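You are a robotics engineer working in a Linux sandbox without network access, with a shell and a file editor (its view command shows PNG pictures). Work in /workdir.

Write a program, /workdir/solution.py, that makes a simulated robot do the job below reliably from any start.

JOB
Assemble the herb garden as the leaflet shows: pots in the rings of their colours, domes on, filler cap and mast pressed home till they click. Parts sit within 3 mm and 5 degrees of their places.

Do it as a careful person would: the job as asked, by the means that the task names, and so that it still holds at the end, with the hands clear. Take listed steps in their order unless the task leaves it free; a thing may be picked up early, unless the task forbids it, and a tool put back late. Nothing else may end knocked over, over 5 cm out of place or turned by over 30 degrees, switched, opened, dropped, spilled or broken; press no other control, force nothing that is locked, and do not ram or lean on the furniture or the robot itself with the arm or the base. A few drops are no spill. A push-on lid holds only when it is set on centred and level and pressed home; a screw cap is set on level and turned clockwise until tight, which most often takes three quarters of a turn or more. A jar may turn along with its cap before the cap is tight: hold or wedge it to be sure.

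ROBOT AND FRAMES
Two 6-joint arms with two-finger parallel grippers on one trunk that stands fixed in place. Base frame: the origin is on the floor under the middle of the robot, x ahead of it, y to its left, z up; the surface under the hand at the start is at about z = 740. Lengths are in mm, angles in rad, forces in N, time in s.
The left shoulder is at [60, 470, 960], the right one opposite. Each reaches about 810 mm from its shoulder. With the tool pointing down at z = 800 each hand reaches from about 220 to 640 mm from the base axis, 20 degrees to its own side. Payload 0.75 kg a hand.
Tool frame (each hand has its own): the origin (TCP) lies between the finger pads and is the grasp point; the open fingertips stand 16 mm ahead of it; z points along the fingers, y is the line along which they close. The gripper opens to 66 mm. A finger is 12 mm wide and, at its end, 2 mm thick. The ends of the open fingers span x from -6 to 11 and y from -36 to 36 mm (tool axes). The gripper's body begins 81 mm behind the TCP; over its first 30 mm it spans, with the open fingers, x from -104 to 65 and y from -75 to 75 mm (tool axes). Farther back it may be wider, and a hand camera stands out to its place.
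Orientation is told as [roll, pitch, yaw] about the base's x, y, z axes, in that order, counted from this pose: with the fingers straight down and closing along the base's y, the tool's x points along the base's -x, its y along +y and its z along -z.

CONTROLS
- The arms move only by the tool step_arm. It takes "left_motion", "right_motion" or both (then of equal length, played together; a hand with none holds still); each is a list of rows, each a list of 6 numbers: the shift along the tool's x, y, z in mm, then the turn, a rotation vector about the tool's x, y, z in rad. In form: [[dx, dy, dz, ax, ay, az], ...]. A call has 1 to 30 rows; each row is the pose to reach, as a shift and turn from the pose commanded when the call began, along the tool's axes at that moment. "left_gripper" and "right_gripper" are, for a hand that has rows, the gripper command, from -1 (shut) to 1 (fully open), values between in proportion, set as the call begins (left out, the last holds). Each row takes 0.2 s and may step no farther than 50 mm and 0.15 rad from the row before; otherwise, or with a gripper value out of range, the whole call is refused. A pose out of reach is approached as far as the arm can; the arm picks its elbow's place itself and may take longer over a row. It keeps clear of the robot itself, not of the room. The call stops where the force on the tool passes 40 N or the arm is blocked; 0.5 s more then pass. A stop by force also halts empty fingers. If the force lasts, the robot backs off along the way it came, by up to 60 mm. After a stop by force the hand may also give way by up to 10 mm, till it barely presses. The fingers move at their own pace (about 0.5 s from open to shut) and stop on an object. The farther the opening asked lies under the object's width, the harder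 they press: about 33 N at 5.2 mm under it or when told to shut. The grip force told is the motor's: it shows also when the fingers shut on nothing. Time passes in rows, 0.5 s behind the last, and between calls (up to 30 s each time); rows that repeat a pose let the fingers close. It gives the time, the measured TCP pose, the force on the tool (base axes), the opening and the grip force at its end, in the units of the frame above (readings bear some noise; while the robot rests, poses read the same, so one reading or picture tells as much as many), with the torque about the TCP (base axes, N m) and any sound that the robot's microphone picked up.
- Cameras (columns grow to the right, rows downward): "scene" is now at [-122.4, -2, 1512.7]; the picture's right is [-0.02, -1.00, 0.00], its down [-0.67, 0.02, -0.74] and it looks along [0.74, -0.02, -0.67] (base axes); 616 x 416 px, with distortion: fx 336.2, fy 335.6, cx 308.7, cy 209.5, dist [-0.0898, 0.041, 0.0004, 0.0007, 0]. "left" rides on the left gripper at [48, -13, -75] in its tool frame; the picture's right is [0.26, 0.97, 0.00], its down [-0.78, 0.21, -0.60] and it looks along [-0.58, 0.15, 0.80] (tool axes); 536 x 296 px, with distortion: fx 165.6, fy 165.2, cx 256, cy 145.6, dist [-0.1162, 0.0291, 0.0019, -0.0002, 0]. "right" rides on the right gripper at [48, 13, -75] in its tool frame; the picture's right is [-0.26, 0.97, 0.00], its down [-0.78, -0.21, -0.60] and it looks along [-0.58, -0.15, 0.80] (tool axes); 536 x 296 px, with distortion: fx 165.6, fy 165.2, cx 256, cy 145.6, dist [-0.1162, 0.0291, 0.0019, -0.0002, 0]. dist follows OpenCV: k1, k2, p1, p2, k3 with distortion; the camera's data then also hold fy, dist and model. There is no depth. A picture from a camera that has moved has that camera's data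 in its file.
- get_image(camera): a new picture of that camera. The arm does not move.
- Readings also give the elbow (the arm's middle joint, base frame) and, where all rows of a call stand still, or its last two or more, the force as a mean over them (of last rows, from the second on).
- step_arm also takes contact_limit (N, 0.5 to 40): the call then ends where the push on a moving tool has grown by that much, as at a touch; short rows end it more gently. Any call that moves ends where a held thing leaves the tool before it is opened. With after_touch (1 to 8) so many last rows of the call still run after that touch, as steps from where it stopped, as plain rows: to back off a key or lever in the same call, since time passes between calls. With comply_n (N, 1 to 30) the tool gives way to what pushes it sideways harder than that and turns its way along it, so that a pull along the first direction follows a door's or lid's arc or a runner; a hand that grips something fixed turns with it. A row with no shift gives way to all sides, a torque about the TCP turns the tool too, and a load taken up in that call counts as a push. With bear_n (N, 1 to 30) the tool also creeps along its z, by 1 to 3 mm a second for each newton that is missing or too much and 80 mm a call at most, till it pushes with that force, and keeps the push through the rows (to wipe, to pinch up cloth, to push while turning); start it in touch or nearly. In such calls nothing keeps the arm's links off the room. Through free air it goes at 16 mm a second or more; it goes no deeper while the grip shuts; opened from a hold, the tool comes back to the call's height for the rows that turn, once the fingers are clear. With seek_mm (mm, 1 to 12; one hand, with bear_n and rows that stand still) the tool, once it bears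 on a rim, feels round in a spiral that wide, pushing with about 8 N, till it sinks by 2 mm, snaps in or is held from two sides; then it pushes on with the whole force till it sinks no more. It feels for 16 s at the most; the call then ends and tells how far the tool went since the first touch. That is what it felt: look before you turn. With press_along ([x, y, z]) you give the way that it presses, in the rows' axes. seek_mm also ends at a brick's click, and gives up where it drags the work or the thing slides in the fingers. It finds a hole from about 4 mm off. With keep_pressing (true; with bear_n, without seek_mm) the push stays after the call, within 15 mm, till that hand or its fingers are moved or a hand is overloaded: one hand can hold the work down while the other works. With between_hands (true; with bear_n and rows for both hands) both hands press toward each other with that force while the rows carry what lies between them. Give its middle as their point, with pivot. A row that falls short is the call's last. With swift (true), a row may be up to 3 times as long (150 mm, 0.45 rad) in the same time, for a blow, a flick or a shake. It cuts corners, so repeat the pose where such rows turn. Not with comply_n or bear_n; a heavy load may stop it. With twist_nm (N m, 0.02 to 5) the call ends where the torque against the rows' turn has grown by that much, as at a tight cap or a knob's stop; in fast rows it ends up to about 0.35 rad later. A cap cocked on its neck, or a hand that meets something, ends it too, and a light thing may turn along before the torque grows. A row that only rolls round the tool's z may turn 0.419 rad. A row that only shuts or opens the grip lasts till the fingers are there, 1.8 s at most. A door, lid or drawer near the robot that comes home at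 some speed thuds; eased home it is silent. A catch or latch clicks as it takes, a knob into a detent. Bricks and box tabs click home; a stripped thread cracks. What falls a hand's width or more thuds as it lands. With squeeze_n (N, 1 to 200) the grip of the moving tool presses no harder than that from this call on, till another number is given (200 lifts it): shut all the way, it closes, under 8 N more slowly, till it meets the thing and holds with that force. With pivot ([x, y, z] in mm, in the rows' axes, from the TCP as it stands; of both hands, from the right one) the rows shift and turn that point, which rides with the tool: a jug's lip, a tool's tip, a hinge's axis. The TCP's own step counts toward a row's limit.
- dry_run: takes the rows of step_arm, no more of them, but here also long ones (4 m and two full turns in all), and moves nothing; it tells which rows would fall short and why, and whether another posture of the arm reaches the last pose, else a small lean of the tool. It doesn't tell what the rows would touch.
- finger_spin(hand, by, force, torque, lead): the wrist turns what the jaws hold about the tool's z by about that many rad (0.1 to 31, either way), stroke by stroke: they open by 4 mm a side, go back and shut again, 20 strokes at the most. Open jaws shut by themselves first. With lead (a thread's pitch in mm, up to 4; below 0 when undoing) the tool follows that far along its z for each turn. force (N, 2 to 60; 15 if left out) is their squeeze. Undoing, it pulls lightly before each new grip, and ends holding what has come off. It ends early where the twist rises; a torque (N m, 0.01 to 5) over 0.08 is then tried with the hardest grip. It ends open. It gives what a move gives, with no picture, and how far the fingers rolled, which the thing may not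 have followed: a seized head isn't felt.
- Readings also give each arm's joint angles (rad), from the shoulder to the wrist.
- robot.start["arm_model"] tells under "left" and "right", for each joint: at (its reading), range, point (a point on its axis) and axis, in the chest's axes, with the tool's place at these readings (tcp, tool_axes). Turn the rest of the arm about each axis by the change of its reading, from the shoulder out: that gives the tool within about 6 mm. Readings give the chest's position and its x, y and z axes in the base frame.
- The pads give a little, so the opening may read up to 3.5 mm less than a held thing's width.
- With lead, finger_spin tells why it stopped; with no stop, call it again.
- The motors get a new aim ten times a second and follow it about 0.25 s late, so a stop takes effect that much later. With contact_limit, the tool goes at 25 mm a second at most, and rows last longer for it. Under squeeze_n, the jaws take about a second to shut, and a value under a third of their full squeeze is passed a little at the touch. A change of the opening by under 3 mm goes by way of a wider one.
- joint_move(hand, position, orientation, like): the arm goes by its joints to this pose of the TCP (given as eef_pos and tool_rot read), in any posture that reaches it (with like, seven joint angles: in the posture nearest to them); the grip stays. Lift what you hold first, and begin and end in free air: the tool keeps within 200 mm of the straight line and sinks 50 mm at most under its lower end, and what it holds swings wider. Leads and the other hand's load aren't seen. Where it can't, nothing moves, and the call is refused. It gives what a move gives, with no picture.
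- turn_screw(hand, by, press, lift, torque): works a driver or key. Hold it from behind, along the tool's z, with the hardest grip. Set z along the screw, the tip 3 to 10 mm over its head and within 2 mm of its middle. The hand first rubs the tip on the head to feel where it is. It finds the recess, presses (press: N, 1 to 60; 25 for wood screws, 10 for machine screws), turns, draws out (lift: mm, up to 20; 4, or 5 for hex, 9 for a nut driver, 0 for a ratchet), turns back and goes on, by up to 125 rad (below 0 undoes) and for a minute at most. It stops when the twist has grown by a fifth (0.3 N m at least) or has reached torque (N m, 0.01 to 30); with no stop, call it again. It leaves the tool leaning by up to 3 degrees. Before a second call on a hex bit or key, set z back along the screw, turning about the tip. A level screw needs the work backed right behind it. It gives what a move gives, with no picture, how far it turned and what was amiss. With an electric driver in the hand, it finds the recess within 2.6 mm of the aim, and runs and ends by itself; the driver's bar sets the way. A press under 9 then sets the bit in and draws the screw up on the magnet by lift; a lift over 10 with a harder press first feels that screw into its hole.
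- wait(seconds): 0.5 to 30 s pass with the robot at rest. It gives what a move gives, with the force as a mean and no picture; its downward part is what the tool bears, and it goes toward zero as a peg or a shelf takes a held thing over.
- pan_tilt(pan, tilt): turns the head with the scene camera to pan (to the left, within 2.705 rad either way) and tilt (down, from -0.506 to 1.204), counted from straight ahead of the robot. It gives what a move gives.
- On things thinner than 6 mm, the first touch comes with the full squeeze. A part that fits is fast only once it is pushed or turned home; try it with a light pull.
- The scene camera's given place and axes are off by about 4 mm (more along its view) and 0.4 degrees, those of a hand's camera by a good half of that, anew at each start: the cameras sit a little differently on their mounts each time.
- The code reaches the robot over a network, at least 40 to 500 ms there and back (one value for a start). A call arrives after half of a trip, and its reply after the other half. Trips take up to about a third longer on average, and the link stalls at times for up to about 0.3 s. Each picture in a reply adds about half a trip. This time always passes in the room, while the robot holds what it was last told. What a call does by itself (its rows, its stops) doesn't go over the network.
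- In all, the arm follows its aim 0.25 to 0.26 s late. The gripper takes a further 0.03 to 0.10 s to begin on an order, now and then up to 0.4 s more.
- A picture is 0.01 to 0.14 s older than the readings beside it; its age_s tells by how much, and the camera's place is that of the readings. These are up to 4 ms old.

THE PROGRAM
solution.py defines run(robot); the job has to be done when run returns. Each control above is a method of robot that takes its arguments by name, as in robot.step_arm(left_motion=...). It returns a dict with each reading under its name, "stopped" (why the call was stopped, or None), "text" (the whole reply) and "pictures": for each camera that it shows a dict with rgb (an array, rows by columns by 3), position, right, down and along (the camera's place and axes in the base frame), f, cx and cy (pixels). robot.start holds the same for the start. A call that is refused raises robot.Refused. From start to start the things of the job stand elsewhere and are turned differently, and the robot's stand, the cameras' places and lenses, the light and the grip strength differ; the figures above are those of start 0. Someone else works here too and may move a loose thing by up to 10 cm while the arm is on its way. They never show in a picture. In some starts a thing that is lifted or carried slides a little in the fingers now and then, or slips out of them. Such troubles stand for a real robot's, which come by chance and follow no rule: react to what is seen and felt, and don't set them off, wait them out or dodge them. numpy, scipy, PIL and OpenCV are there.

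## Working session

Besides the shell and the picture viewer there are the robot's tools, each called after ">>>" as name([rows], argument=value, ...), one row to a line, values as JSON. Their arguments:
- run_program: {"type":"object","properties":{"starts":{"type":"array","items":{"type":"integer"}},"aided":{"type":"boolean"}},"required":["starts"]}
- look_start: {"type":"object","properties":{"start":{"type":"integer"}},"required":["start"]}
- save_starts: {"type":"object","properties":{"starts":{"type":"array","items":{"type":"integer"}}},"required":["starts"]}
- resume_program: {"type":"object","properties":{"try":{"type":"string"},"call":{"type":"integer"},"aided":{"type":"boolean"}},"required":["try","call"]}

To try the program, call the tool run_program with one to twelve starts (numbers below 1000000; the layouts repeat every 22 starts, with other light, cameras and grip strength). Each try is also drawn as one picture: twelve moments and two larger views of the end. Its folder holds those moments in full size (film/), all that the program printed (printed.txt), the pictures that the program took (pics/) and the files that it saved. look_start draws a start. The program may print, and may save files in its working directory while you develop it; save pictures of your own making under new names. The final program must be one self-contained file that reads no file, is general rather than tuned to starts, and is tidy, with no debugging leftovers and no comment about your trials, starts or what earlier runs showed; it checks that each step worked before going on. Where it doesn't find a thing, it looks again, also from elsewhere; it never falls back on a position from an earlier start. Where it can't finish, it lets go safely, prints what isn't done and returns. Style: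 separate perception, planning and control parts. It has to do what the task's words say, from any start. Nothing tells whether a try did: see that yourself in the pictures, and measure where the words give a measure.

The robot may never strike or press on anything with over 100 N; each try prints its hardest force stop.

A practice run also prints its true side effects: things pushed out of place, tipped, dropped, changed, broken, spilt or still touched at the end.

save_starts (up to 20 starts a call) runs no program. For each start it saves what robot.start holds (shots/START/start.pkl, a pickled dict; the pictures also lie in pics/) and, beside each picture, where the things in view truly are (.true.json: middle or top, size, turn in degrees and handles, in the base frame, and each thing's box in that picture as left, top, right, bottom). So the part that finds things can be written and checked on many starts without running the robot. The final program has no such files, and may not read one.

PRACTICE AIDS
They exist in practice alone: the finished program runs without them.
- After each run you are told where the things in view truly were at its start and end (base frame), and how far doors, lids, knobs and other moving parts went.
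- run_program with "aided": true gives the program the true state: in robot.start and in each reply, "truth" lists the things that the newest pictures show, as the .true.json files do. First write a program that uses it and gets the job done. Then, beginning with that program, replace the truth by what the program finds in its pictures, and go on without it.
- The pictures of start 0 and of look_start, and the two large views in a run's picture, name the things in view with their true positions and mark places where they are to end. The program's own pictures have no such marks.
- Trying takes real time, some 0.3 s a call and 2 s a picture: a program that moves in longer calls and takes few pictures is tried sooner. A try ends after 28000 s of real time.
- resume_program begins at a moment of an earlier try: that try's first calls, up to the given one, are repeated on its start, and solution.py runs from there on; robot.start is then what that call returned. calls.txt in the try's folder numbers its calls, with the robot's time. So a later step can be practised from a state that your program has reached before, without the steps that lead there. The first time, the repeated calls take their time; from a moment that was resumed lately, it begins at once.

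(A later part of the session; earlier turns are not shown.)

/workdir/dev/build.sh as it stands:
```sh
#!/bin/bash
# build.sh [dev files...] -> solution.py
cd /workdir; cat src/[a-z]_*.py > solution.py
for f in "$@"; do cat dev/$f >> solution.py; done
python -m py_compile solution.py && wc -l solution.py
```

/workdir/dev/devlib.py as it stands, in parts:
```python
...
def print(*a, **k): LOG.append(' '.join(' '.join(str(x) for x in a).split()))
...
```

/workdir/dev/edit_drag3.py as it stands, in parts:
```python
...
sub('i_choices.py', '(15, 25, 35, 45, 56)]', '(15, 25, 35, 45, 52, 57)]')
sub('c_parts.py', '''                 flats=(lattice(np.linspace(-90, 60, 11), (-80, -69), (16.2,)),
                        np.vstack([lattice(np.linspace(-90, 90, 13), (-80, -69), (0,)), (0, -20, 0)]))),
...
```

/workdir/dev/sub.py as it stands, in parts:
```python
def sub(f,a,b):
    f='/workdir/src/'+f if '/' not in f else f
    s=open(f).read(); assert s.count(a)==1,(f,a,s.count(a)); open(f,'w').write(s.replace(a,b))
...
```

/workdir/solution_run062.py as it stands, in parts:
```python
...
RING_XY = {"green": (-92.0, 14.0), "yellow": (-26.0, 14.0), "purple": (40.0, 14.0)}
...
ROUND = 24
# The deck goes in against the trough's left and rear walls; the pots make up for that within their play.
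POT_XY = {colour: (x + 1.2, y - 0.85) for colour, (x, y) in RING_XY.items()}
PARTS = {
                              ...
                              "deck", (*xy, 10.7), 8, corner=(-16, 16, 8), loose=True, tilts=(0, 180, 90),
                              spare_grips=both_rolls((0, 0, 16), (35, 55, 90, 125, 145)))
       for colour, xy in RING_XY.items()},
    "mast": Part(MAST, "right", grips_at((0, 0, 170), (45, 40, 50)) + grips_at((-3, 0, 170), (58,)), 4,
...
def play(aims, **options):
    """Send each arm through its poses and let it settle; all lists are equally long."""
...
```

View /workdir/runs/062_start543/film.png

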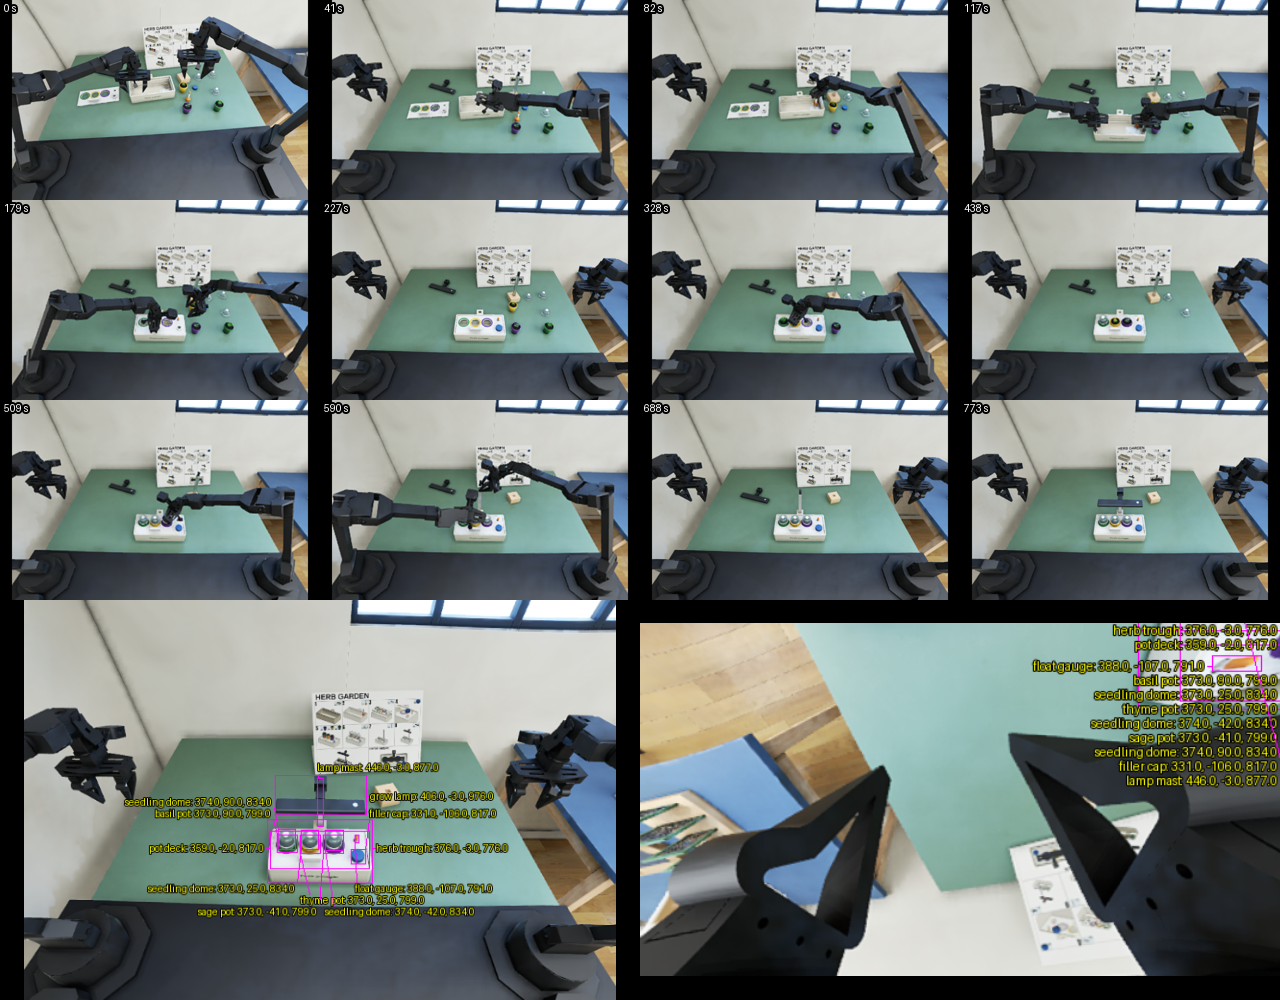

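```bash
cd /workdir/dev; cat > meas2.py <<'EOF'
import sys,numpy as np
np.set_printoptions(precision=2,suppress=True,linewidth=200)
N=['float','deck','gp','yp','pp','gd','yd','pd','lamp','cap','mast']
S=np.array([(104,30),(0,0),(-92,14),(-26,14),(40,14),(-92,14),(-26,14),(40,14),(0,48.5),(104,-28),(0,88)],float)
A=[]
for l in sys.stdin:
    v=np.array(l.split(),float); a=np.radians(v[3]); R=np.array([[np.cos(a),-np.sin(a)],[np.sin(a),np.cos(a)]])
    A.append((v[4:].reshape(-1,2)-v[1:3])@R+(0,18.5)-S)
A=np.array(A)
for k,n in enumerate(N): print(n,'mean',A[:,k].mean(0),'sd',A[:,k].std(0))
for k in range(3): print('dome-pot',k,(A[:,5+k]-A[:,2+k]).mean(0),(A[:,5+k]-A[:,2+k]).std(0),'pot-deck',(A[:,2+k]-A[:,1]).mean(0),(A[:,2+k]-A[:,1]).std(0))
EOF
python meas2.py < ends062.txt; cat stats.py | head -50; cat ../src/n_fitting.py
```

```text
float mean [0.08 0.08] sd [0.55 0.8 ]
deck mean [-0.65  0.67] sd [0.48 0.44]
gp mean [-0.94  0.46] sd [0.37 0.68]
yp mean [-1.01  0.58] sd [0.63 0.73]
pp mean [-1.36  1.32] sd [0.36 0.56]
gd mean [-1.14  0.57] sd [0.74 1.23]
yd mean [-0.89  0.3 ] sd [0.57 0.61]
pd mean [-1.13  0.92] sd [0.57 0.83]
lamp mean [ 0.01 -0.02] sd [0.51 0.33]
cap mean [-0.59  0.93] sd [0.49 0.65]
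mast mean [-0.07  0.  ] sd [0.51 0.43]
dome-pot 0 [-0.2  0.1] [0.54 0.86] pot-deck [-0.29 -0.21] [0.67 0.59]
dome-pot 1 [ 0.13 -0.28] [0.59 0.55] pot-deck [-0.37 -0.08] [0.68 0.65]
dome-pot 2 [ 0.23 -0.4 ] [0.65 0.89] pot-deck [-0.71  0.66] [0.54 0.5 ]
import sys,numpy as np
np.set_printoptions(precision=2,suppress=True,linewidth=200)
N=['float','deck','gp','yp','pp','gd','yd','pd','lamp','cap','mast']
S=np.array([(104,30),(0,0),(-92,14),(-26,14),(40,14),(-92,14),(-26,14),(40,14),(0,48.5),(104,-28),(0,88)],float); D=[]
for l in open(sys.argv[1]):
    v=np.array(l.split(),float); a=np.radians(v[3]); R=np.array([[np.cos(a),-np.sin(a)],[np.sin(a),np.cos(a)]])
    D.append((v[4:].reshape(-1,2)-v[1:3])@R+(0,18.5)-S)
D=np.array(D)
def show(n,d): d=d.reshape(-1,2); print('%-10s'%n,d.mean(0),d.std(0),'max %.1f'%np.linalg.norm(d,axis=1).max(),'max about mean %.1f'%np.linalg.norm(d-d.mean(0),axis=1).max())
for k,n in enumerate(N): show(n,D[:,k])
show('pot-deck',D[:,2:5]-D[:,1:2]); show('dome-pot',D[:,5:8]-D[:,2:5]); show('dome-deck',D[:,5:8]-D[:,1:2]); show('cap-deck',D[:,9]-D[:,1]); show('pot',D[:,2:5]); show('dome',D[:,5:8])
print(np.round(D[:,1,0],1))


PUSHES = (12, 12, 15, 15, 20, 25)


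class Fitting:
    """Sets a held part on its seat, steering by the camera of this hand or of the other one."""

    UNSURE = slack_of(2.5, 2.0, 1.5, 1.5)
    DRIFT = slack_of(0.3, 0.6, 0.25, 0.25)

    def __init__(self, body, arm):
        self.body, self.layout, self.arm = body, body.layout, arm
        self.name, self.part = arm.cargo, PARTS[arm.cargo]
        self.eye = body.other(arm) if self.part.watch else arm
        self.posts = itertools.cycle(self.part.watch[1:] if self.part.watch else ())
        self.seat, self.held, self.slack = self.layout.seat(self.name), arm.held, self.UNSURE
        self.lip = self.part.corner[2] if self.part.corner else self.part.entry
        self.poise = max(4.0, self.lip / 5) if self.part.clicks else 1.0 if self.part.loose else 0.0

    def offset(self):
        """The part's pose, counted from its seat."""
        return inv(self.seat) @ self.arm.tool @ self.held

    def height(self):
        return self.offset()[2, 3]

    def depth(self):
        return self.lip - self.height()

    def is_in(self):
        """Whether the part is too low to be resting on the rim of its seat."""
        return self.depth() > 4

    def stray(self, aim=(0, 0)):
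        return norm(self.offset()[:2, 3] - aim)

    def tool_for(self, offset):
        return self.seat @ offset @ inv(self.held)

    def measure(self, touched=False):
        arm, part, watched = self.arm, self.part, self.eye is not self.arm
        if watched and touched:
            self.follow_slip()
        view, loose = self.eye.look(), slip_slack(arm.tool, self.held)
        hand = [(hand_shape(arm.opening), arm.tool)] if watched else []
        base = self.layout.sight(view, part.base, 3.0, hand + [(part.shape, arm.tool @ self.held)])
        if base is None:
            raise Setback(f"the {part.base} is not where it was")
        offset = self.offset()
        anchor = Fit(arm.tool @ self.held)
        if watched:
            anchor = base.carrying(part.seat @ offset, view.sight_slack(anchor.T[:3, 3]))
        slack = Fit(anchor.T, self.slack).loosened(0.4 * loose if touched else self.DRIFT).slack
        found = self.layout.track(view, self.name, anchor, slack, loose, hand)
        if found is None:
            raise Setback(f"the {self.name} is not seen in the hand")
        fit, anchored = found
        self.slack, self.held = fit.slack, inv(arm.tool) @ fit.T
        self.seat = anchored @ inv(offset) if watched else base.T @ part.seat
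        if not watched or tilt_of(inv(arm.held) @ self.held) > 6 * DEG:
            arm.held = self.held

    def measure_anew(self):
        """Measure from the watching hand's next viewpoint."""
        seat, (heading, lean) = self.layout.seat(self.name), next(self.posts)
        target = apply(seat, self.part.watch[0])
        self.body.face(self.eye, target, 200, heading + (yaw_of(seat) - bearing(self.eye.side, target)) / DEG, lean)
        self.measure()

    def follow_slip(self):
        """Let the holding hand's own camera tell whether the part has slid."""
        slip = self.body.check_hold(self.arm)
        if norm(apply(slip, PINCH) - PINCH) + 50 * norm(rotvec(slip[:3, :3])) > 4:
            self.held, self.slack = slip @ self.held, self.UNSURE

    def take_bearings(self):
        if self.part.watch:
            self.measure_anew()
            self.measure_anew()
            self.follow_slip()
        else:
            self.measure()

    def line_up(self, aim):
        """Come down in steps until the part hangs straight over the aim (x and y from its seat)."""
        hover = self.part.entry + self.part.clear
        for step in range(10):
            goal = self.tool_for(pose((*aim, hover if step else hover + 6)))
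            self.arm.steer(*([] if self.part.loose else [lifted(goal, 5)]), goal, step=8)
            self.measure()
            if self.is_in():
                return
            allowed = (1.4 if self.part.loose else 0.8) + 0.1 * step
            if self.height() < hover + 4 and self.stray(aim) < allowed:
                if self.part.watch and not self.part.corner:
                    self.measure_anew()
                if self.stray(aim) < allowed + 0.2:
                    return
        if self.stray(aim) > 3:
            raise Setback(f"the {self.name} does not line up with its seat")

    def tucking(self, aim, x, y):
        """The tool's poses that dip that corner into the hole, push it against the walls, and level the part there."""
        rise = min(10.0, abs(y) / 5)
        depth, inset, push = 2 + 0.6 * rise, 1.7 + 0.18 * rise, 1.7 + 0.13 * rise

        def tipped(height, outward, share):
            corner = np.r_[(x, y) + outward * np.sign((x, y)) + share * aim, self.lip + height]
            tilt = rot(share * rise / 2 * np.array([-1 / y, 1 / x, 0]))
            return self.tool_for(pose(corner, tilt) @ pose((-x, -y, 0)))

        dipped = tipped(-depth, -inset, 1)
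        return [tipped(3, -inset, 1), dipped, dipped, tipped(-depth, push, 1),
                tipped(-min(depth + 3, self.lip - 1), push, 0), tipped(self.poise - self.lip, 0, 0)]

    def lower(self, aim):
        """Lower the part into its seat; if it has corners, by the first of them that the arm can dip."""
        part, arm = self.part, self.arm
        for signs in itertools.product((1, -1), repeat=2) if part.corner else ():
            way = self.tucking(aim, *np.multiply(part.corner[:2], signs))
            if arm.can_reach(way):
                return arm.glide(*way, step=2.5)
        arm.glide(self.tool_for(pose((*aim, self.lip - 11) if part.watch else Z * self.poise)), step=4)

    def insert(self, aim):
        """Lower the part, and push it on the farther the surer it is in; tells whether it went in."""
        self.lower(aim)
        for extra in (0, 0, 0, 0) if self.part.clicks else (0, 3, 6, 9):
            self.measure(touched=True)
            if self.height() < max(self.poise + 3.5, self.part.clicks * self.lip / 2):
                return True
            if not self.is_in():
                return False
            target = max(self.poise - extra, self.height() - 2.5 * self.depth())
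            self.arm.glide(self.tool_for(pose(Z * target)), step=5)
        return self.depth() > self.lip / 3

    def centre(self):
        """Even out the play that a loose part has in its seat."""
        for step in range(12 if self.part.loose else 0):
            if self.stray() < 0.75 + 0.06 * step and self.height() < self.poise + 2:
                break
            self.arm.steer(self.tool_for(pose(Z * self.poise)), step=8)
            self.measure()

    def press_home(self):
        """Press until the catch clicks; between pushes, lift the part a little and set it straight.

        A tight part gets one push only, for the hand can wedge it; let go, it settles and can be pressed from the top.
        """
        for newtons in PUSHES:
            self.arm.press(max(self.height(), 0), newtons)
            if self.arm.link.catch == "shut" or not self.part.loose:
                return
            self.measure(touched=True)
            self.arm.glide(self.tool_for(pose(Z * (max(self.height(), 0) + 3))), step=2)
            self.measure(touched=True)
            self.centre()
        raise Setback(f"the {self.name} does not click")

    def seat_part(self):
        """Where the part does not go in, aim against the last miss, and later also a little to each side."""
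        self.take_bearings()
        miss = np.zeros(2)
        for probe in ((0, 0), (0, 0), (0, 0), (1.2, 0), (0, 1.2), (-1.2, 0), (0, -1.2)):
            aim = probe - np.clip(0.3 * miss, -1, 1)
            self.line_up(aim)
            if self.insert(aim):
                self.centre()
                return self.press_home() if self.part.clicks else None
            miss = self.offset()[:2, 3] - aim
            self.arm.glide(lifted(self.arm.tool, max(self.part.entry + self.part.clear + 3 - self.height(), 4)), step=5)
            self.slack = Fit(self.seat, self.slack).loosened(0.5 * self.UNSURE).slack
        raise Setback(f"the {self.name} does not go in")
```

```bash
cd /workdir/dev; ls -t *.txt /tmp/*.txt 2>/dev/null | head; for f in $(ls -t *.txt /tmp/*.txt 2>/dev/null | head -4); do echo == $f; wc -l $f; python stats.py $f 2>&1 | tail -22; done; ls ../runs/05[345]*/log.txt | wc -l; grep -A28 "== purple pot:" ../runs/054_start*/log.txt | head -70 | cut -c1-230
```

```text
ends062.txt
ends057.txt
o1.txt
o2.txt
a.txt
b.txt
/tmp/b.txt
/tmp/a.txt
/tmp/u8_1.txt
/tmp/u8_0.txt
== ends062.txt
12 ends062.txt
float      [0.08 0.08] [0.55 0.8 ] max 1.6 max about mean 1.7
deck       [-0.65  0.67] [0.48 0.44] max 2.0 max about mean 1.1
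gp         [-0.94  0.46] [0.37 0.68] max 1.8 max about mean 1.4
yp         [-1.01  0.58] [0.63 0.73] max 2.5 max about mean 1.4
pp         [-1.36  1.32] [0.36 0.56] max 2.6 max about mean 0.9
gd         [-1.14  0.57] [0.74 1.23] max 3.9 max about mean 2.7
yd         [-0.89  0.3 ] [0.57 0.61] max 2.5 max about mean 1.6
pd         [-1.13  0.92] [0.57 0.83] max 2.7 max about mean 1.6
lamp       [ 0.01 -0.02] [0.51 0.33] max 1.0 max about mean 1.0
cap        [-0.59  0.93] [0.49 0.65] max 1.9 max about mean 1.1
mast       [-0.07  0.  ] [0.51 0.43] max 1.1 max about mean 1.2
pot-deck   [-0.46  0.12] [0.66 0.7 ] max 1.7 max about mean 1.8
dome-pot   [ 0.05 -0.19] [0.62 0.81] max 2.2 max about mean 2.4
dome-deck  [-0.4  -0.07] [0.69 0.84] max 2.4 max about mean 2.2
cap-deck   [0.06 0.27] [0.36 0.67] max 1.1 max about mean 1.2
pot        [-1.1   0.79] [0.5  0.76] max 2.6 max about mean 1.7
dome       [-1.05  0.6 ] [0.64 0.96] max 3.9 max about mean 2.7
[-0.5 -1.  -1.  -0.8 -0.2 -1.3 -1.4 -0.  -0.2 -0.  -0.5 -1. ]
== ends057.txt
34 ends057.txt
float      [-0.07 -0.39] [0.53 0.67] max 1.6 max about mean 1.7
deck       [0.03 0.18] [0.76 0.57] max 1.6 max about mean 1.6
gp         [0.27 0.09] [0.86 0.93] max 2.8 max about mean 2.8
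yp         [ 0.45 -0.14] [0.82 0.95] max 2.4 max about mean 2.2
pp         [0.42 0.02] [0.9 1. ] max 2.4 max about mean 2.4
gd         [ 0.82 -0.66] [1.02 0.93] max 4.1 max about mean 3.0
yd         [ 0.81 -0.76] [0.83 1.1 ] max 3.1 max about mean 2.8
pd         [ 0.77 -0.52] [0.9  1.09] max 3.5 max about mean 2.6
lamp       [-0.05 -0.15] [0.54 0.44] max 1.5 max about mean 1.4
cap        [-0.02  0.  ] [0.71 0.92] max 1.9 max about mean 1.9
mast       [ 0.   -0.09] [0.51 0.45] max 1.3 max about mean 1.3
pot-deck   [ 0.35 -0.19] [0.56 0.67] max 2.1 max about mean 2.1
dome-pot   [ 0.42 -0.64] [0.53 0.55] max 2.2 max about mean 1.7
dome-deck  [ 0.77 -0.83] [0.64 0.78] max 2.8 max about mean 2.0
cap-deck   [-0.05 -0.18] [0.45 0.72] max 1.8 max about mean 1.6
pot        [ 0.38 -0.01] [0.87 0.97] max 2.8 max about mean 2.6
dome       [ 0.8  -0.65] [0.92 1.05] max 4.1 max about mean 3.1
[ 1.1  0.9 -1.   0.7  0.  -1.   0.8 -0.3  0.2  1.  -0.5 -1.4  1.  -0.2  1.5  1.  -0.1 -0.7 -1.   0.8 -0.2 -0.5 -0.2  0.5 -0.   0.3 -0.7  0.8  0.5 -0.4 -0.8 -0.1 -1.3  0.2]
== o1.txt
6 o1.txt
Traceback (most recent call last):
  File "/workdir/dev/stats.py", line 6, in <module>
    v=np.array(l.split(),float); a=np.radians(v[3]); R=np.array([[np.cos(a),-np.sin(a)],[np.sin(a),np.cos(a)]])
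ValueError: could not convert string to float: 'ok'
== o2.txt
6 o2.txt
Traceback (most recent call last):
  File "/workdir/dev/stats.py", line 6, in <module>
    v=np.array(l.split(),float); a=np.radians(v[3]); R=np.array([[np.cos(a),-np.sin(a)],[np.sin(a),np.cos(a)]])
ValueError: could not convert string to float: 'ok'
19
../runs/054_start1070/log.txt:== purple pot: call 251, t=360
../runs/054_start1070/log.txt-v114 close_in purple pot [-0.04 -0.53 -0.18 -0.16 0.03 0.19] lean 10 purple pot 0.91/166 | purple pot 0.88/169 | purple pot 0.89/159
../runs/054_start1070/log.txt-v115 holds purple pot opening 54.0 tilt 0.8 slip [-0.22 -0.11 -0.19] 0.2 purple pot 0.88/136
../runs/054_start1070/log.txt-v116 off [ 1.08 0.33 64.87] rot [0.1 0.05 0.48] F [0.7, 0.0, 1.5] trough 0.96/154 | deck 1.00/110 | purple pot 0.79/124 | purple pot 0.80/126 TRUE [ 1.76 -0.67 64.5 ] tilt 0
../runs/054_start1070/log.txt-v117 off [ 0.63 -0.48 53.66] rot [-0.13 0.25 0.01] F [0.7, 0.7, 1.6] trough 0.99/166 | deck 0.99/112 | purple pot 0.80/126 | purple pot 0.80/126 TRUE [ 2.07 -1.62 53.5 ] tilt 1
../runs/054_start1070/log.txt-v118 off [-0.64 -0.04 3.27] rot [-0.17 0.18 0.55] F [2.2, 1.7, 2.4] trough 0.85/145 | deck 0.96/107 | purple pot 0.83/99 TRUE [ 0.81 -0.98 2.5 ] tilt 0
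../runs/054_start1070/log.txt-INSERT purple pot True
../runs/054_start1070/log.txt-v119 off [-0.96 0.14 1.82] rot [0.05 0.09 0.22] F [4.3, 3.1, -0.9] trough 0.86/144 | deck 0.97/108 | purple pot 0.81/95 TRUE [ 0.5 -0.03 1.5 ] tilt 0
../runs/054_start1070/log.txt-v120 off [-0.76 0.59 0.97] rot [ 0.36 -0.03 0.26] F [5.8, 6.8, -2.6] trough 0.87/147 | deck 0.97/107 | purple pot 0.81/98 TRUE [ 0.5 -0.03 0.5 ] tilt 0
../runs/054_start1070/log.txt-v121 off [-0.6 0.47 1.81] rot [0.21 0.09 0.21] F [-1.4, -2.4, 0.1] trough 0.84/140 | deck 0.98/108 | purple pot 0.84/101 TRUE [ 0.5 -0.03 1.5 ] tilt 0
../runs/054_start1070/log.txt-v122 seated [-0.41 0.2 0.13 -0.52 -0.3 0. ] trough 0.91/204 | deck 0.99/160 | purple pot 0.81/134
../runs/054_start1070/log.txt-== green dome: call 277, t=394
../runs/054_start1070/log.txt-v126 close_in green dome [-1.38 -0.78 -0.27 -0.4 -0.03 0.14] lean 25 green dome 0.84/87 | green dome 0.88/91 | green dome 0.68/75
../runs/054_start1070/log.txt-v127 holds green dome opening 44.9 tilt 0.7 slip [-0.12 -0.2 -0.07] 0.3 green dome 0.70/81 | green dome 0.71/83 | green dome 0.54/50 | green dome 0.53/49
../runs/054_start1070/log.txt-v128 off [ 1. -0.89 25.97] rot [0.22 0. 0.05] F [0.5, 0.5, 1.7] trough 0.92/120 | deck 1.00/52 | green dome 0.57/71 | green dome 0.61/66 TRUE [ 1.88 -2.51 25.8 ] tilt 0
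../runs/054_start1070/log.txt-v129 off [ 0.96 -1.28 15.94] rot [-0.03 0.46 0.04] F [-2.9, -6.4, 0.6] trough 0.89/108 | deck 0.97/37 | green dome 0.54/66 | green dome 0.56/67 TRUE [ 0.93 -2.82 15.8 ] tilt 1
../runs/054_start1070/log.txt-v130 off [ 0.12 -0.37 10.03] rot [-0.23 0.23 0.21] F [-4.1, -6.9, -0.7] trough 0.88/105 | deck 1.00/47 | green dome 0.63/74 | green dome 0.64/75 TRUE [ 0.62 -1.87 9.8 ] tilt 1
../runs/054_start1070/log.txt-v131 off [-0.22 2.11 0.7 ] rot [ 0.51 -0.3 0.1 ] F [4.2, 7.8, 0.0] trough 0.87/93 | deck 0.96/48 | green dome 0.71/58 | green dome 0.71/58 TRUE [0.64 1.29 0.8 ] tilt 0
../runs/054_start1070/log.txt-INSERT green dome True
../runs/054_start1070/log.txt-v132 off [-0.35 1.6 0.91] rot [ 0.08 -0.07 -0.03] F [-4.7, -6.1, -0.1] trough 0.87/93 | deck 0.98/50 | green dome 0.67/56 | green dome 0.68/56 TRUE [-0.31 0.98 0.8 ] tilt 1
../runs/054_start1070/log.txt-v133 off [0.49 0.83 2.1 ] rot [-0.11 0.19 -0.12] F [-1.1, -0.7, -2.5] trough 0.86/92 | deck 0.98/58 | green dome 0.69/56 | green dome 0.72/58 TRUE [0.95 0.34 1.8 ] tilt 1
../runs/054_start1070/log.txt-v134 off [-0.31 0.91 2.13] rot [ 0.03 -0.05 -0.23] F [2.8, 6.0, -0.6] trough 0.85/92 | deck 1.00/59 | green dome 0.72/58 | green dome 0.72/58 TRUE [-0. 0.03 1.8 ] tilt 1
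../runs/054_start1070/log.txt-v135 off [0.13 0.18 1.18] rot [0.08 0.03 0.28] F [3.9, 6.8, 0.7] trough 0.85/90 | deck 1.00/52 | green dome 0.73/59 | green dome 0.72/59 TRUE [ 0.31 -0.92 0.8 ] tilt 1
../runs/054_start1070/log.txt-v136 seated [-0.3 0.21 0.5 -0.23 0.63 -0. ] trough 0.92/155 | deck 0.92/68 | green dome 0.91/74
../runs/054_start1070/log.txt-== yellow dome: call 308, t=440
../runs/054_start1070/log.txt-v141 close_in yellow dome [ 0.37 -1. -0.03 -0.3 -0.01 0.23] lean 25 green dome 0.87/91 | green dome 0.83/83 | green dome 0.76/81 | green dome 0.73/75
../runs/054_start1070/log.txt-v142 holds yellow dome opening 46.2 tilt 1.3 slip [ 0.25 -0.12 -0.27] 0.9 green dome 0.72/82 | green dome 0.72/82 | green dome 0.56/77 | green dome 0.30/24
../runs/054_start1070/log.txt-v143 off [ 0.74 1.68 26.37] rot [ 0.32 -0.13 -0.09] F [-3.5, -4.5, -0.6] trough 0.87/128 | deck 1.00/47 | green dome 0.65/81 | green dome 0.68/82 TRUE [ 1.05 0.79 25.8 ] tilt 1
../runs/054_start1070/log.txt-v144 off [-1.08 1.9 18.57] rot [ 0.49 -0.02 -0.18] F [-2.5, -3.0, -0.1] trough 0.89/130 | deck 0.98/41 | green dome 0.75/87 | green dome 0.76/85 TRUE [-0.21 1.43 17.8 ] tilt 1
--
../runs/054_start1123/log.txt:== purple pot: call 349, t=529
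../runs/054_start1123/log.txt-v157 search ['trough'] missing ['trough']
../runs/054_start1123/log.txt-v158 search ['trough'] missing []
../runs/054_start1123/log.txt-v161 close_in purple pot [ 1.58 -0.52 0.67 -0.15 -0.06 -0.21] lean 10 purple pot 0.95/169 | purple pot 0.90/164 | purple pot 0.90/158
../runs/054_start1123/log.txt-v162 holds purple pot opening 53.6 tilt 0.8 slip [-0.3 -0.22 -0.19] 0.1 purple pot 0.88/139
../runs/054_start1123/log.txt-v163 off [-2.09 4.17 66.13] rot [ 0.56 0.25 -0.13] F [0.8, 0.2, 1.8] trough 0.98/148 | deck 0.98/114 | purple pot 0.82/130 TRUE [-1.2 3.35 65.5 ] tilt 1
../runs/054_start1123/log.txt-v164 off [-0.46 2.21 56.41] rot [ 0.07 0.28 -0.05] F [1.7, 1.3, 1.9] trough 1.00/166 | deck 0.98/107 | purple pot 0.78/125 | purple pot 0.77/124 TRUE [-0.2 1.35 55.5 ] tilt 0
../runs/054_start1123/log.txt-v165 off [-1.5 0.33 52.38] rot [ 0.16 0.2 -0.01] F [0.6, 0.7, 0.6] trough 0.99/172 | deck 0.98/105 | purple pot 0.76/121 | purple pot 0.74/120 TRUE [-1.2 -0.65 51.5 ] tilt 0
../runs/054_start1123/log.txt-v166 off [-1.54 -0.28 51.35] rot [0.05 0.2 0. ] F [0.8, 1.4, -1.3] trough 1.00/174 | deck 1.00/105 | purple pot 0.80/128 TRUE [-1.2 -1.65 50.5 ] tilt 0
../runs/054_start1123/log.txt-v167 off [-0.34 1.48 0.64] rot [-0.38 -0.03 0.1 ] F [-0.4, 1.9, 1.5] trough 0.96/187 | deck 0.97/98 | purple pot 0.77/98 | purple pot 0.77/98 TRUE [-0.2 1.35 0.5 ] tilt 0
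../runs/054_start1123/log.txt-INSERT purple pot True
../runs/054_start1123/log.txt-v168 off [-0.82 1.72 0.54] rot [ 0.03 -0.28 0.09] F [4.1, 4.4, 2.1] trough 0.96/188 | deck 0.96/98 | purple pot 0.77/99 | purple pot 0.77/99 TRUE [-0.2 1.35 0.5 ] tilt 1
../runs/054_start1123/log.txt-v169 off [-1.31 0.89 0.59] rot [ 0.23 -0.04 0.07] F [3.0, 4.0, -2.0] trough 0.95/188 | deck 0.96/97 | purple pot 0.77/99 | purple pot 0.77/99 TRUE [-1.2 0.35 0.5 ] tilt 0
../runs/054_start1123/log.txt-v170 off [-0.72 0.58 0.56] rot [0.06 0. 0.05] F [2.3, 2.0, -1.4] trough 0.96/190 | deck 0.94/97 | purple pot 0.78/100 | purple pot 0.78/99 TRUE [-0.2 -0.65 0.5 ] tilt 0
../runs/054_start1123/log.txt-v171 seated [-0.37 0.07 0.26 -0.52 -0.3 -0. ] trough 0.96/231 | deck 1.00/127 | purple pot 0.77/121 | purple pot 0.77/123
../runs/054_start1123/log.txt-== green dome: call 382, t=576
../runs/054_start1123/log.txt-v172 search ['trough'] missing ['trough']
../runs/054_start1123/log.txt-v173 search ['trough'] missing []
../runs/054_start1123/log.txt-v177 close_in green dome [-0.63 0.74 0.53 -0.11 0.13 0.2 ] lean 25 green dome 0.80/80 | green dome 0.90/86 | green dome 0.83/84 | green dome 0.85/85
../runs/054_start1123/log.txt-v178 holds green dome opening 45.1 tilt 0.6 slip [-0.4 -0.08 -0.76] 0.2 green dome 0.81/70
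../runs/054_start1123/log.txt-v179 off [-1.76 2.37 22.04] rot [ 0.36 0.22 -0.28] F [-0.1, 0.9, 1.6] trough 0.94/128 | deck 0.98/64 | green dome 0.72/79 | green dome 0.72/78 TRUE [-2.2 1.35 21.8 ] tilt 0
../runs/054_start1123/log.txt-v180 off [-0.87 -0.8 17.69] rot [ 0.14 0.1 -0.06] F [3.9, 5.6, 0.3] trough 0.89/121 | deck 1.00/64 | green dome 0.72/80 | green dome 0.70/78 TRUE [-1.2 -2.65 16.8 ] tilt 0
../runs/054_start1123/log.txt-v181 off [-0.39 -0.55 11.89] rot [-0.12 0.05 -0.05] F [-3.1, -6.0, 0.0] trough 0.94/124 | deck 0.98/63 | green dome 0.64/70 | green dome 0.68/72 TRUE [-0.2 -1.65 10.8 ] tilt 0
../runs/054_start1123/log.txt-v182 off [-3.8 0.73 7.84] rot [ 1.57 -0.76 0.22] F [5.0, 7.1, 2.6] trough 0.94/114 | deck 1.00/64 | green dome 0.73/78 | green dome 0.75/78 TRUE [-4.2 0.35 7.8 ] tilt 1
../runs/054_start1123/log.txt-INSERT green dome False
../runs/054_start1123/log.txt-v183 off [-1.09 0.6 19.98] rot [-0.18 -0.31 -0.22] F [-3.6, -6.5, 0.3] trough 0.93/127 | deck 0.99/66 | green dome 0.76/81 | green dome 0.75/80 TRUE [-2.2 0.35 19.8 ] tilt 1
../runs/054_start1123/log.txt-v184 off [ 0.13 1.01 13.7 ] rot [ 0.05 -0.09 -0.3 ] F [4.2, 5.8, -1.8] trough 0.94/124 | deck 0.99/66 | green dome 0.69/73 | green dome 0.72/74 TRUE [-0.2 1.35 12.8 ] tilt 0
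../runs/054_start1123/log.txt-v185 off [ 0.1 1.12 14.04] rot [ 0.03 -0.15 -0.27] F [-0.6, -1.0, -1.4] trough 0.92/124 | deck 0.99/67 | green dome 0.69/73 | green dome 0.69/76 TRUE [-0.2 1.35 13.8 ] tilt 0
../runs/054_start1123/log.txt-v186 off [-0.15 1.56 14.53] rot [ 0.17 -0.11 -0.17] F [1.9, 6.1, -0.1] trough 0.88/117 | deck 0.99/66 | green dome 0.72/76 | green dome 0.73/77 TRUE [-1.2 1.35 13.8 ] tilt 0
--
../runs/054_start369/log.txt:== purple pot: call 222, t=445
../runs/054_start369/log.txt-v101 close_in purple pot [ 0.37 -0.6 -0.9 -0.08 -0. -0.29] lean 9 purple pot 0.68/123 | purple pot 0.93/169 | purple pot 0.92/161
../runs/054_start369/log.txt-v102 holds purple pot opening 53.8 tilt 0.7 slip [ 0.4 -0.12 0.17] 0.1 purple pot 0.90/138
../runs/054_start369/log.txt-v103 off [ 0.5 -0.56 64.62] rot [-0.15 -0.96 -0.25] F [0.8, 0.0, 1.1] trough 0.99/155 | deck 0.97/89 | purple pot 0.85/132 TRUE [ 0.74 -0.76 63.5 ] tilt 1
../runs/054_start369/log.txt-v104 off [ 1.7 0.96 53.88] rot [-0.34 0.48 -0.06] F [-2.0, -1.3, 1.0] trough 0.99/169 | deck 0.98/83 | purple pot 0.80/125 TRUE [ 2.32 1.58 53.5 ] tilt 1
../runs/054_start369/log.txt-v105 off [-0.61 2.07 51.14] rot [-0.04 -0.27 -0.19] F [0.7, 0.7, 0.6] trough 0.99/167 | deck 0.98/85 | purple pot 0.85/131 TRUE [ 0.16 2.18 50.5 ] tilt 0
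../runs/054_start369/log.txt-v106 off [ 0.05 0.09 49.74] rot [-0.16 -0.04 0.27] F [0.3, 1.6, -1.2] trough 1.00/173 | deck 1.00/81 | purple pot 0.85/132 TRUE [ 0.55 0.22 49.5 ] tilt 1
../runs/054_start369/log.txt-v107 off [-0.14 -0.22 1.54] rot [-0.44 0.48 0.27] F [0.4, 0.8, 1.3] trough 0.95/188 | deck 0.91/62 | purple pot 0.77/98 | purple pot 0.78/99 TRUE [0.55 0.22 1.5 ] tilt 1
../runs/054_start369/log.txt-INSERT purple pot True
../runs/054_start369/log.txt-v108 seated [-0.01 0.22 0.27 0.03 -0.64 0. ] trough 0.94/226 | deck 0.94/85 | purple pot 0.83/136
```

```bash
cd /workdir/dev; python - <<'EOF'
from sub import sub
sub('c_parts.py', '''# The deck goes in against the trough's left and rear walls; the pots make up for that within their play.
POT_XY = {colour: (x + 1.2, y - 0.85) for''', '''# The deck goes in against the trough's left and rear walls; pots and domes make up for that within their play.
POT_XY = {colour: (x + 0.65, y - 0.45) for''')
sub('c_parts.py', '''(35, 55, 90, 125, 145)))
       for colour, xy in RING_XY.items()},''', '''(35, 55, 90, 125, 145)))
       for colour, xy in POT_XY.items()},''')
EOF
./build.sh; cd ..; awk 'length>120' solution.py | wc -l; diff solution_run062.py solution.py; cp solution.py solution_run063.py; cp -r src src_run063
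```

```text
2447 solution.py
0
554,555c554,555
< # The deck goes in against the trough's left and rear walls; the pots make up for that within their play.
< POT_XY = {colour: (x + 1.2, y - 0.85) for colour, (x, y) in RING_XY.items()}
---
> # The deck goes in against the trough's left and rear walls; pots and domes make up for that within their play.
> POT_XY = {colour: (x + 0.65, y - 0.45) for colour, (x, y) in RING_XY.items()}
575c575
<        for colour, xy in RING_XY.items()},
---
>        for colour, xy in POT_XY.items()},
```

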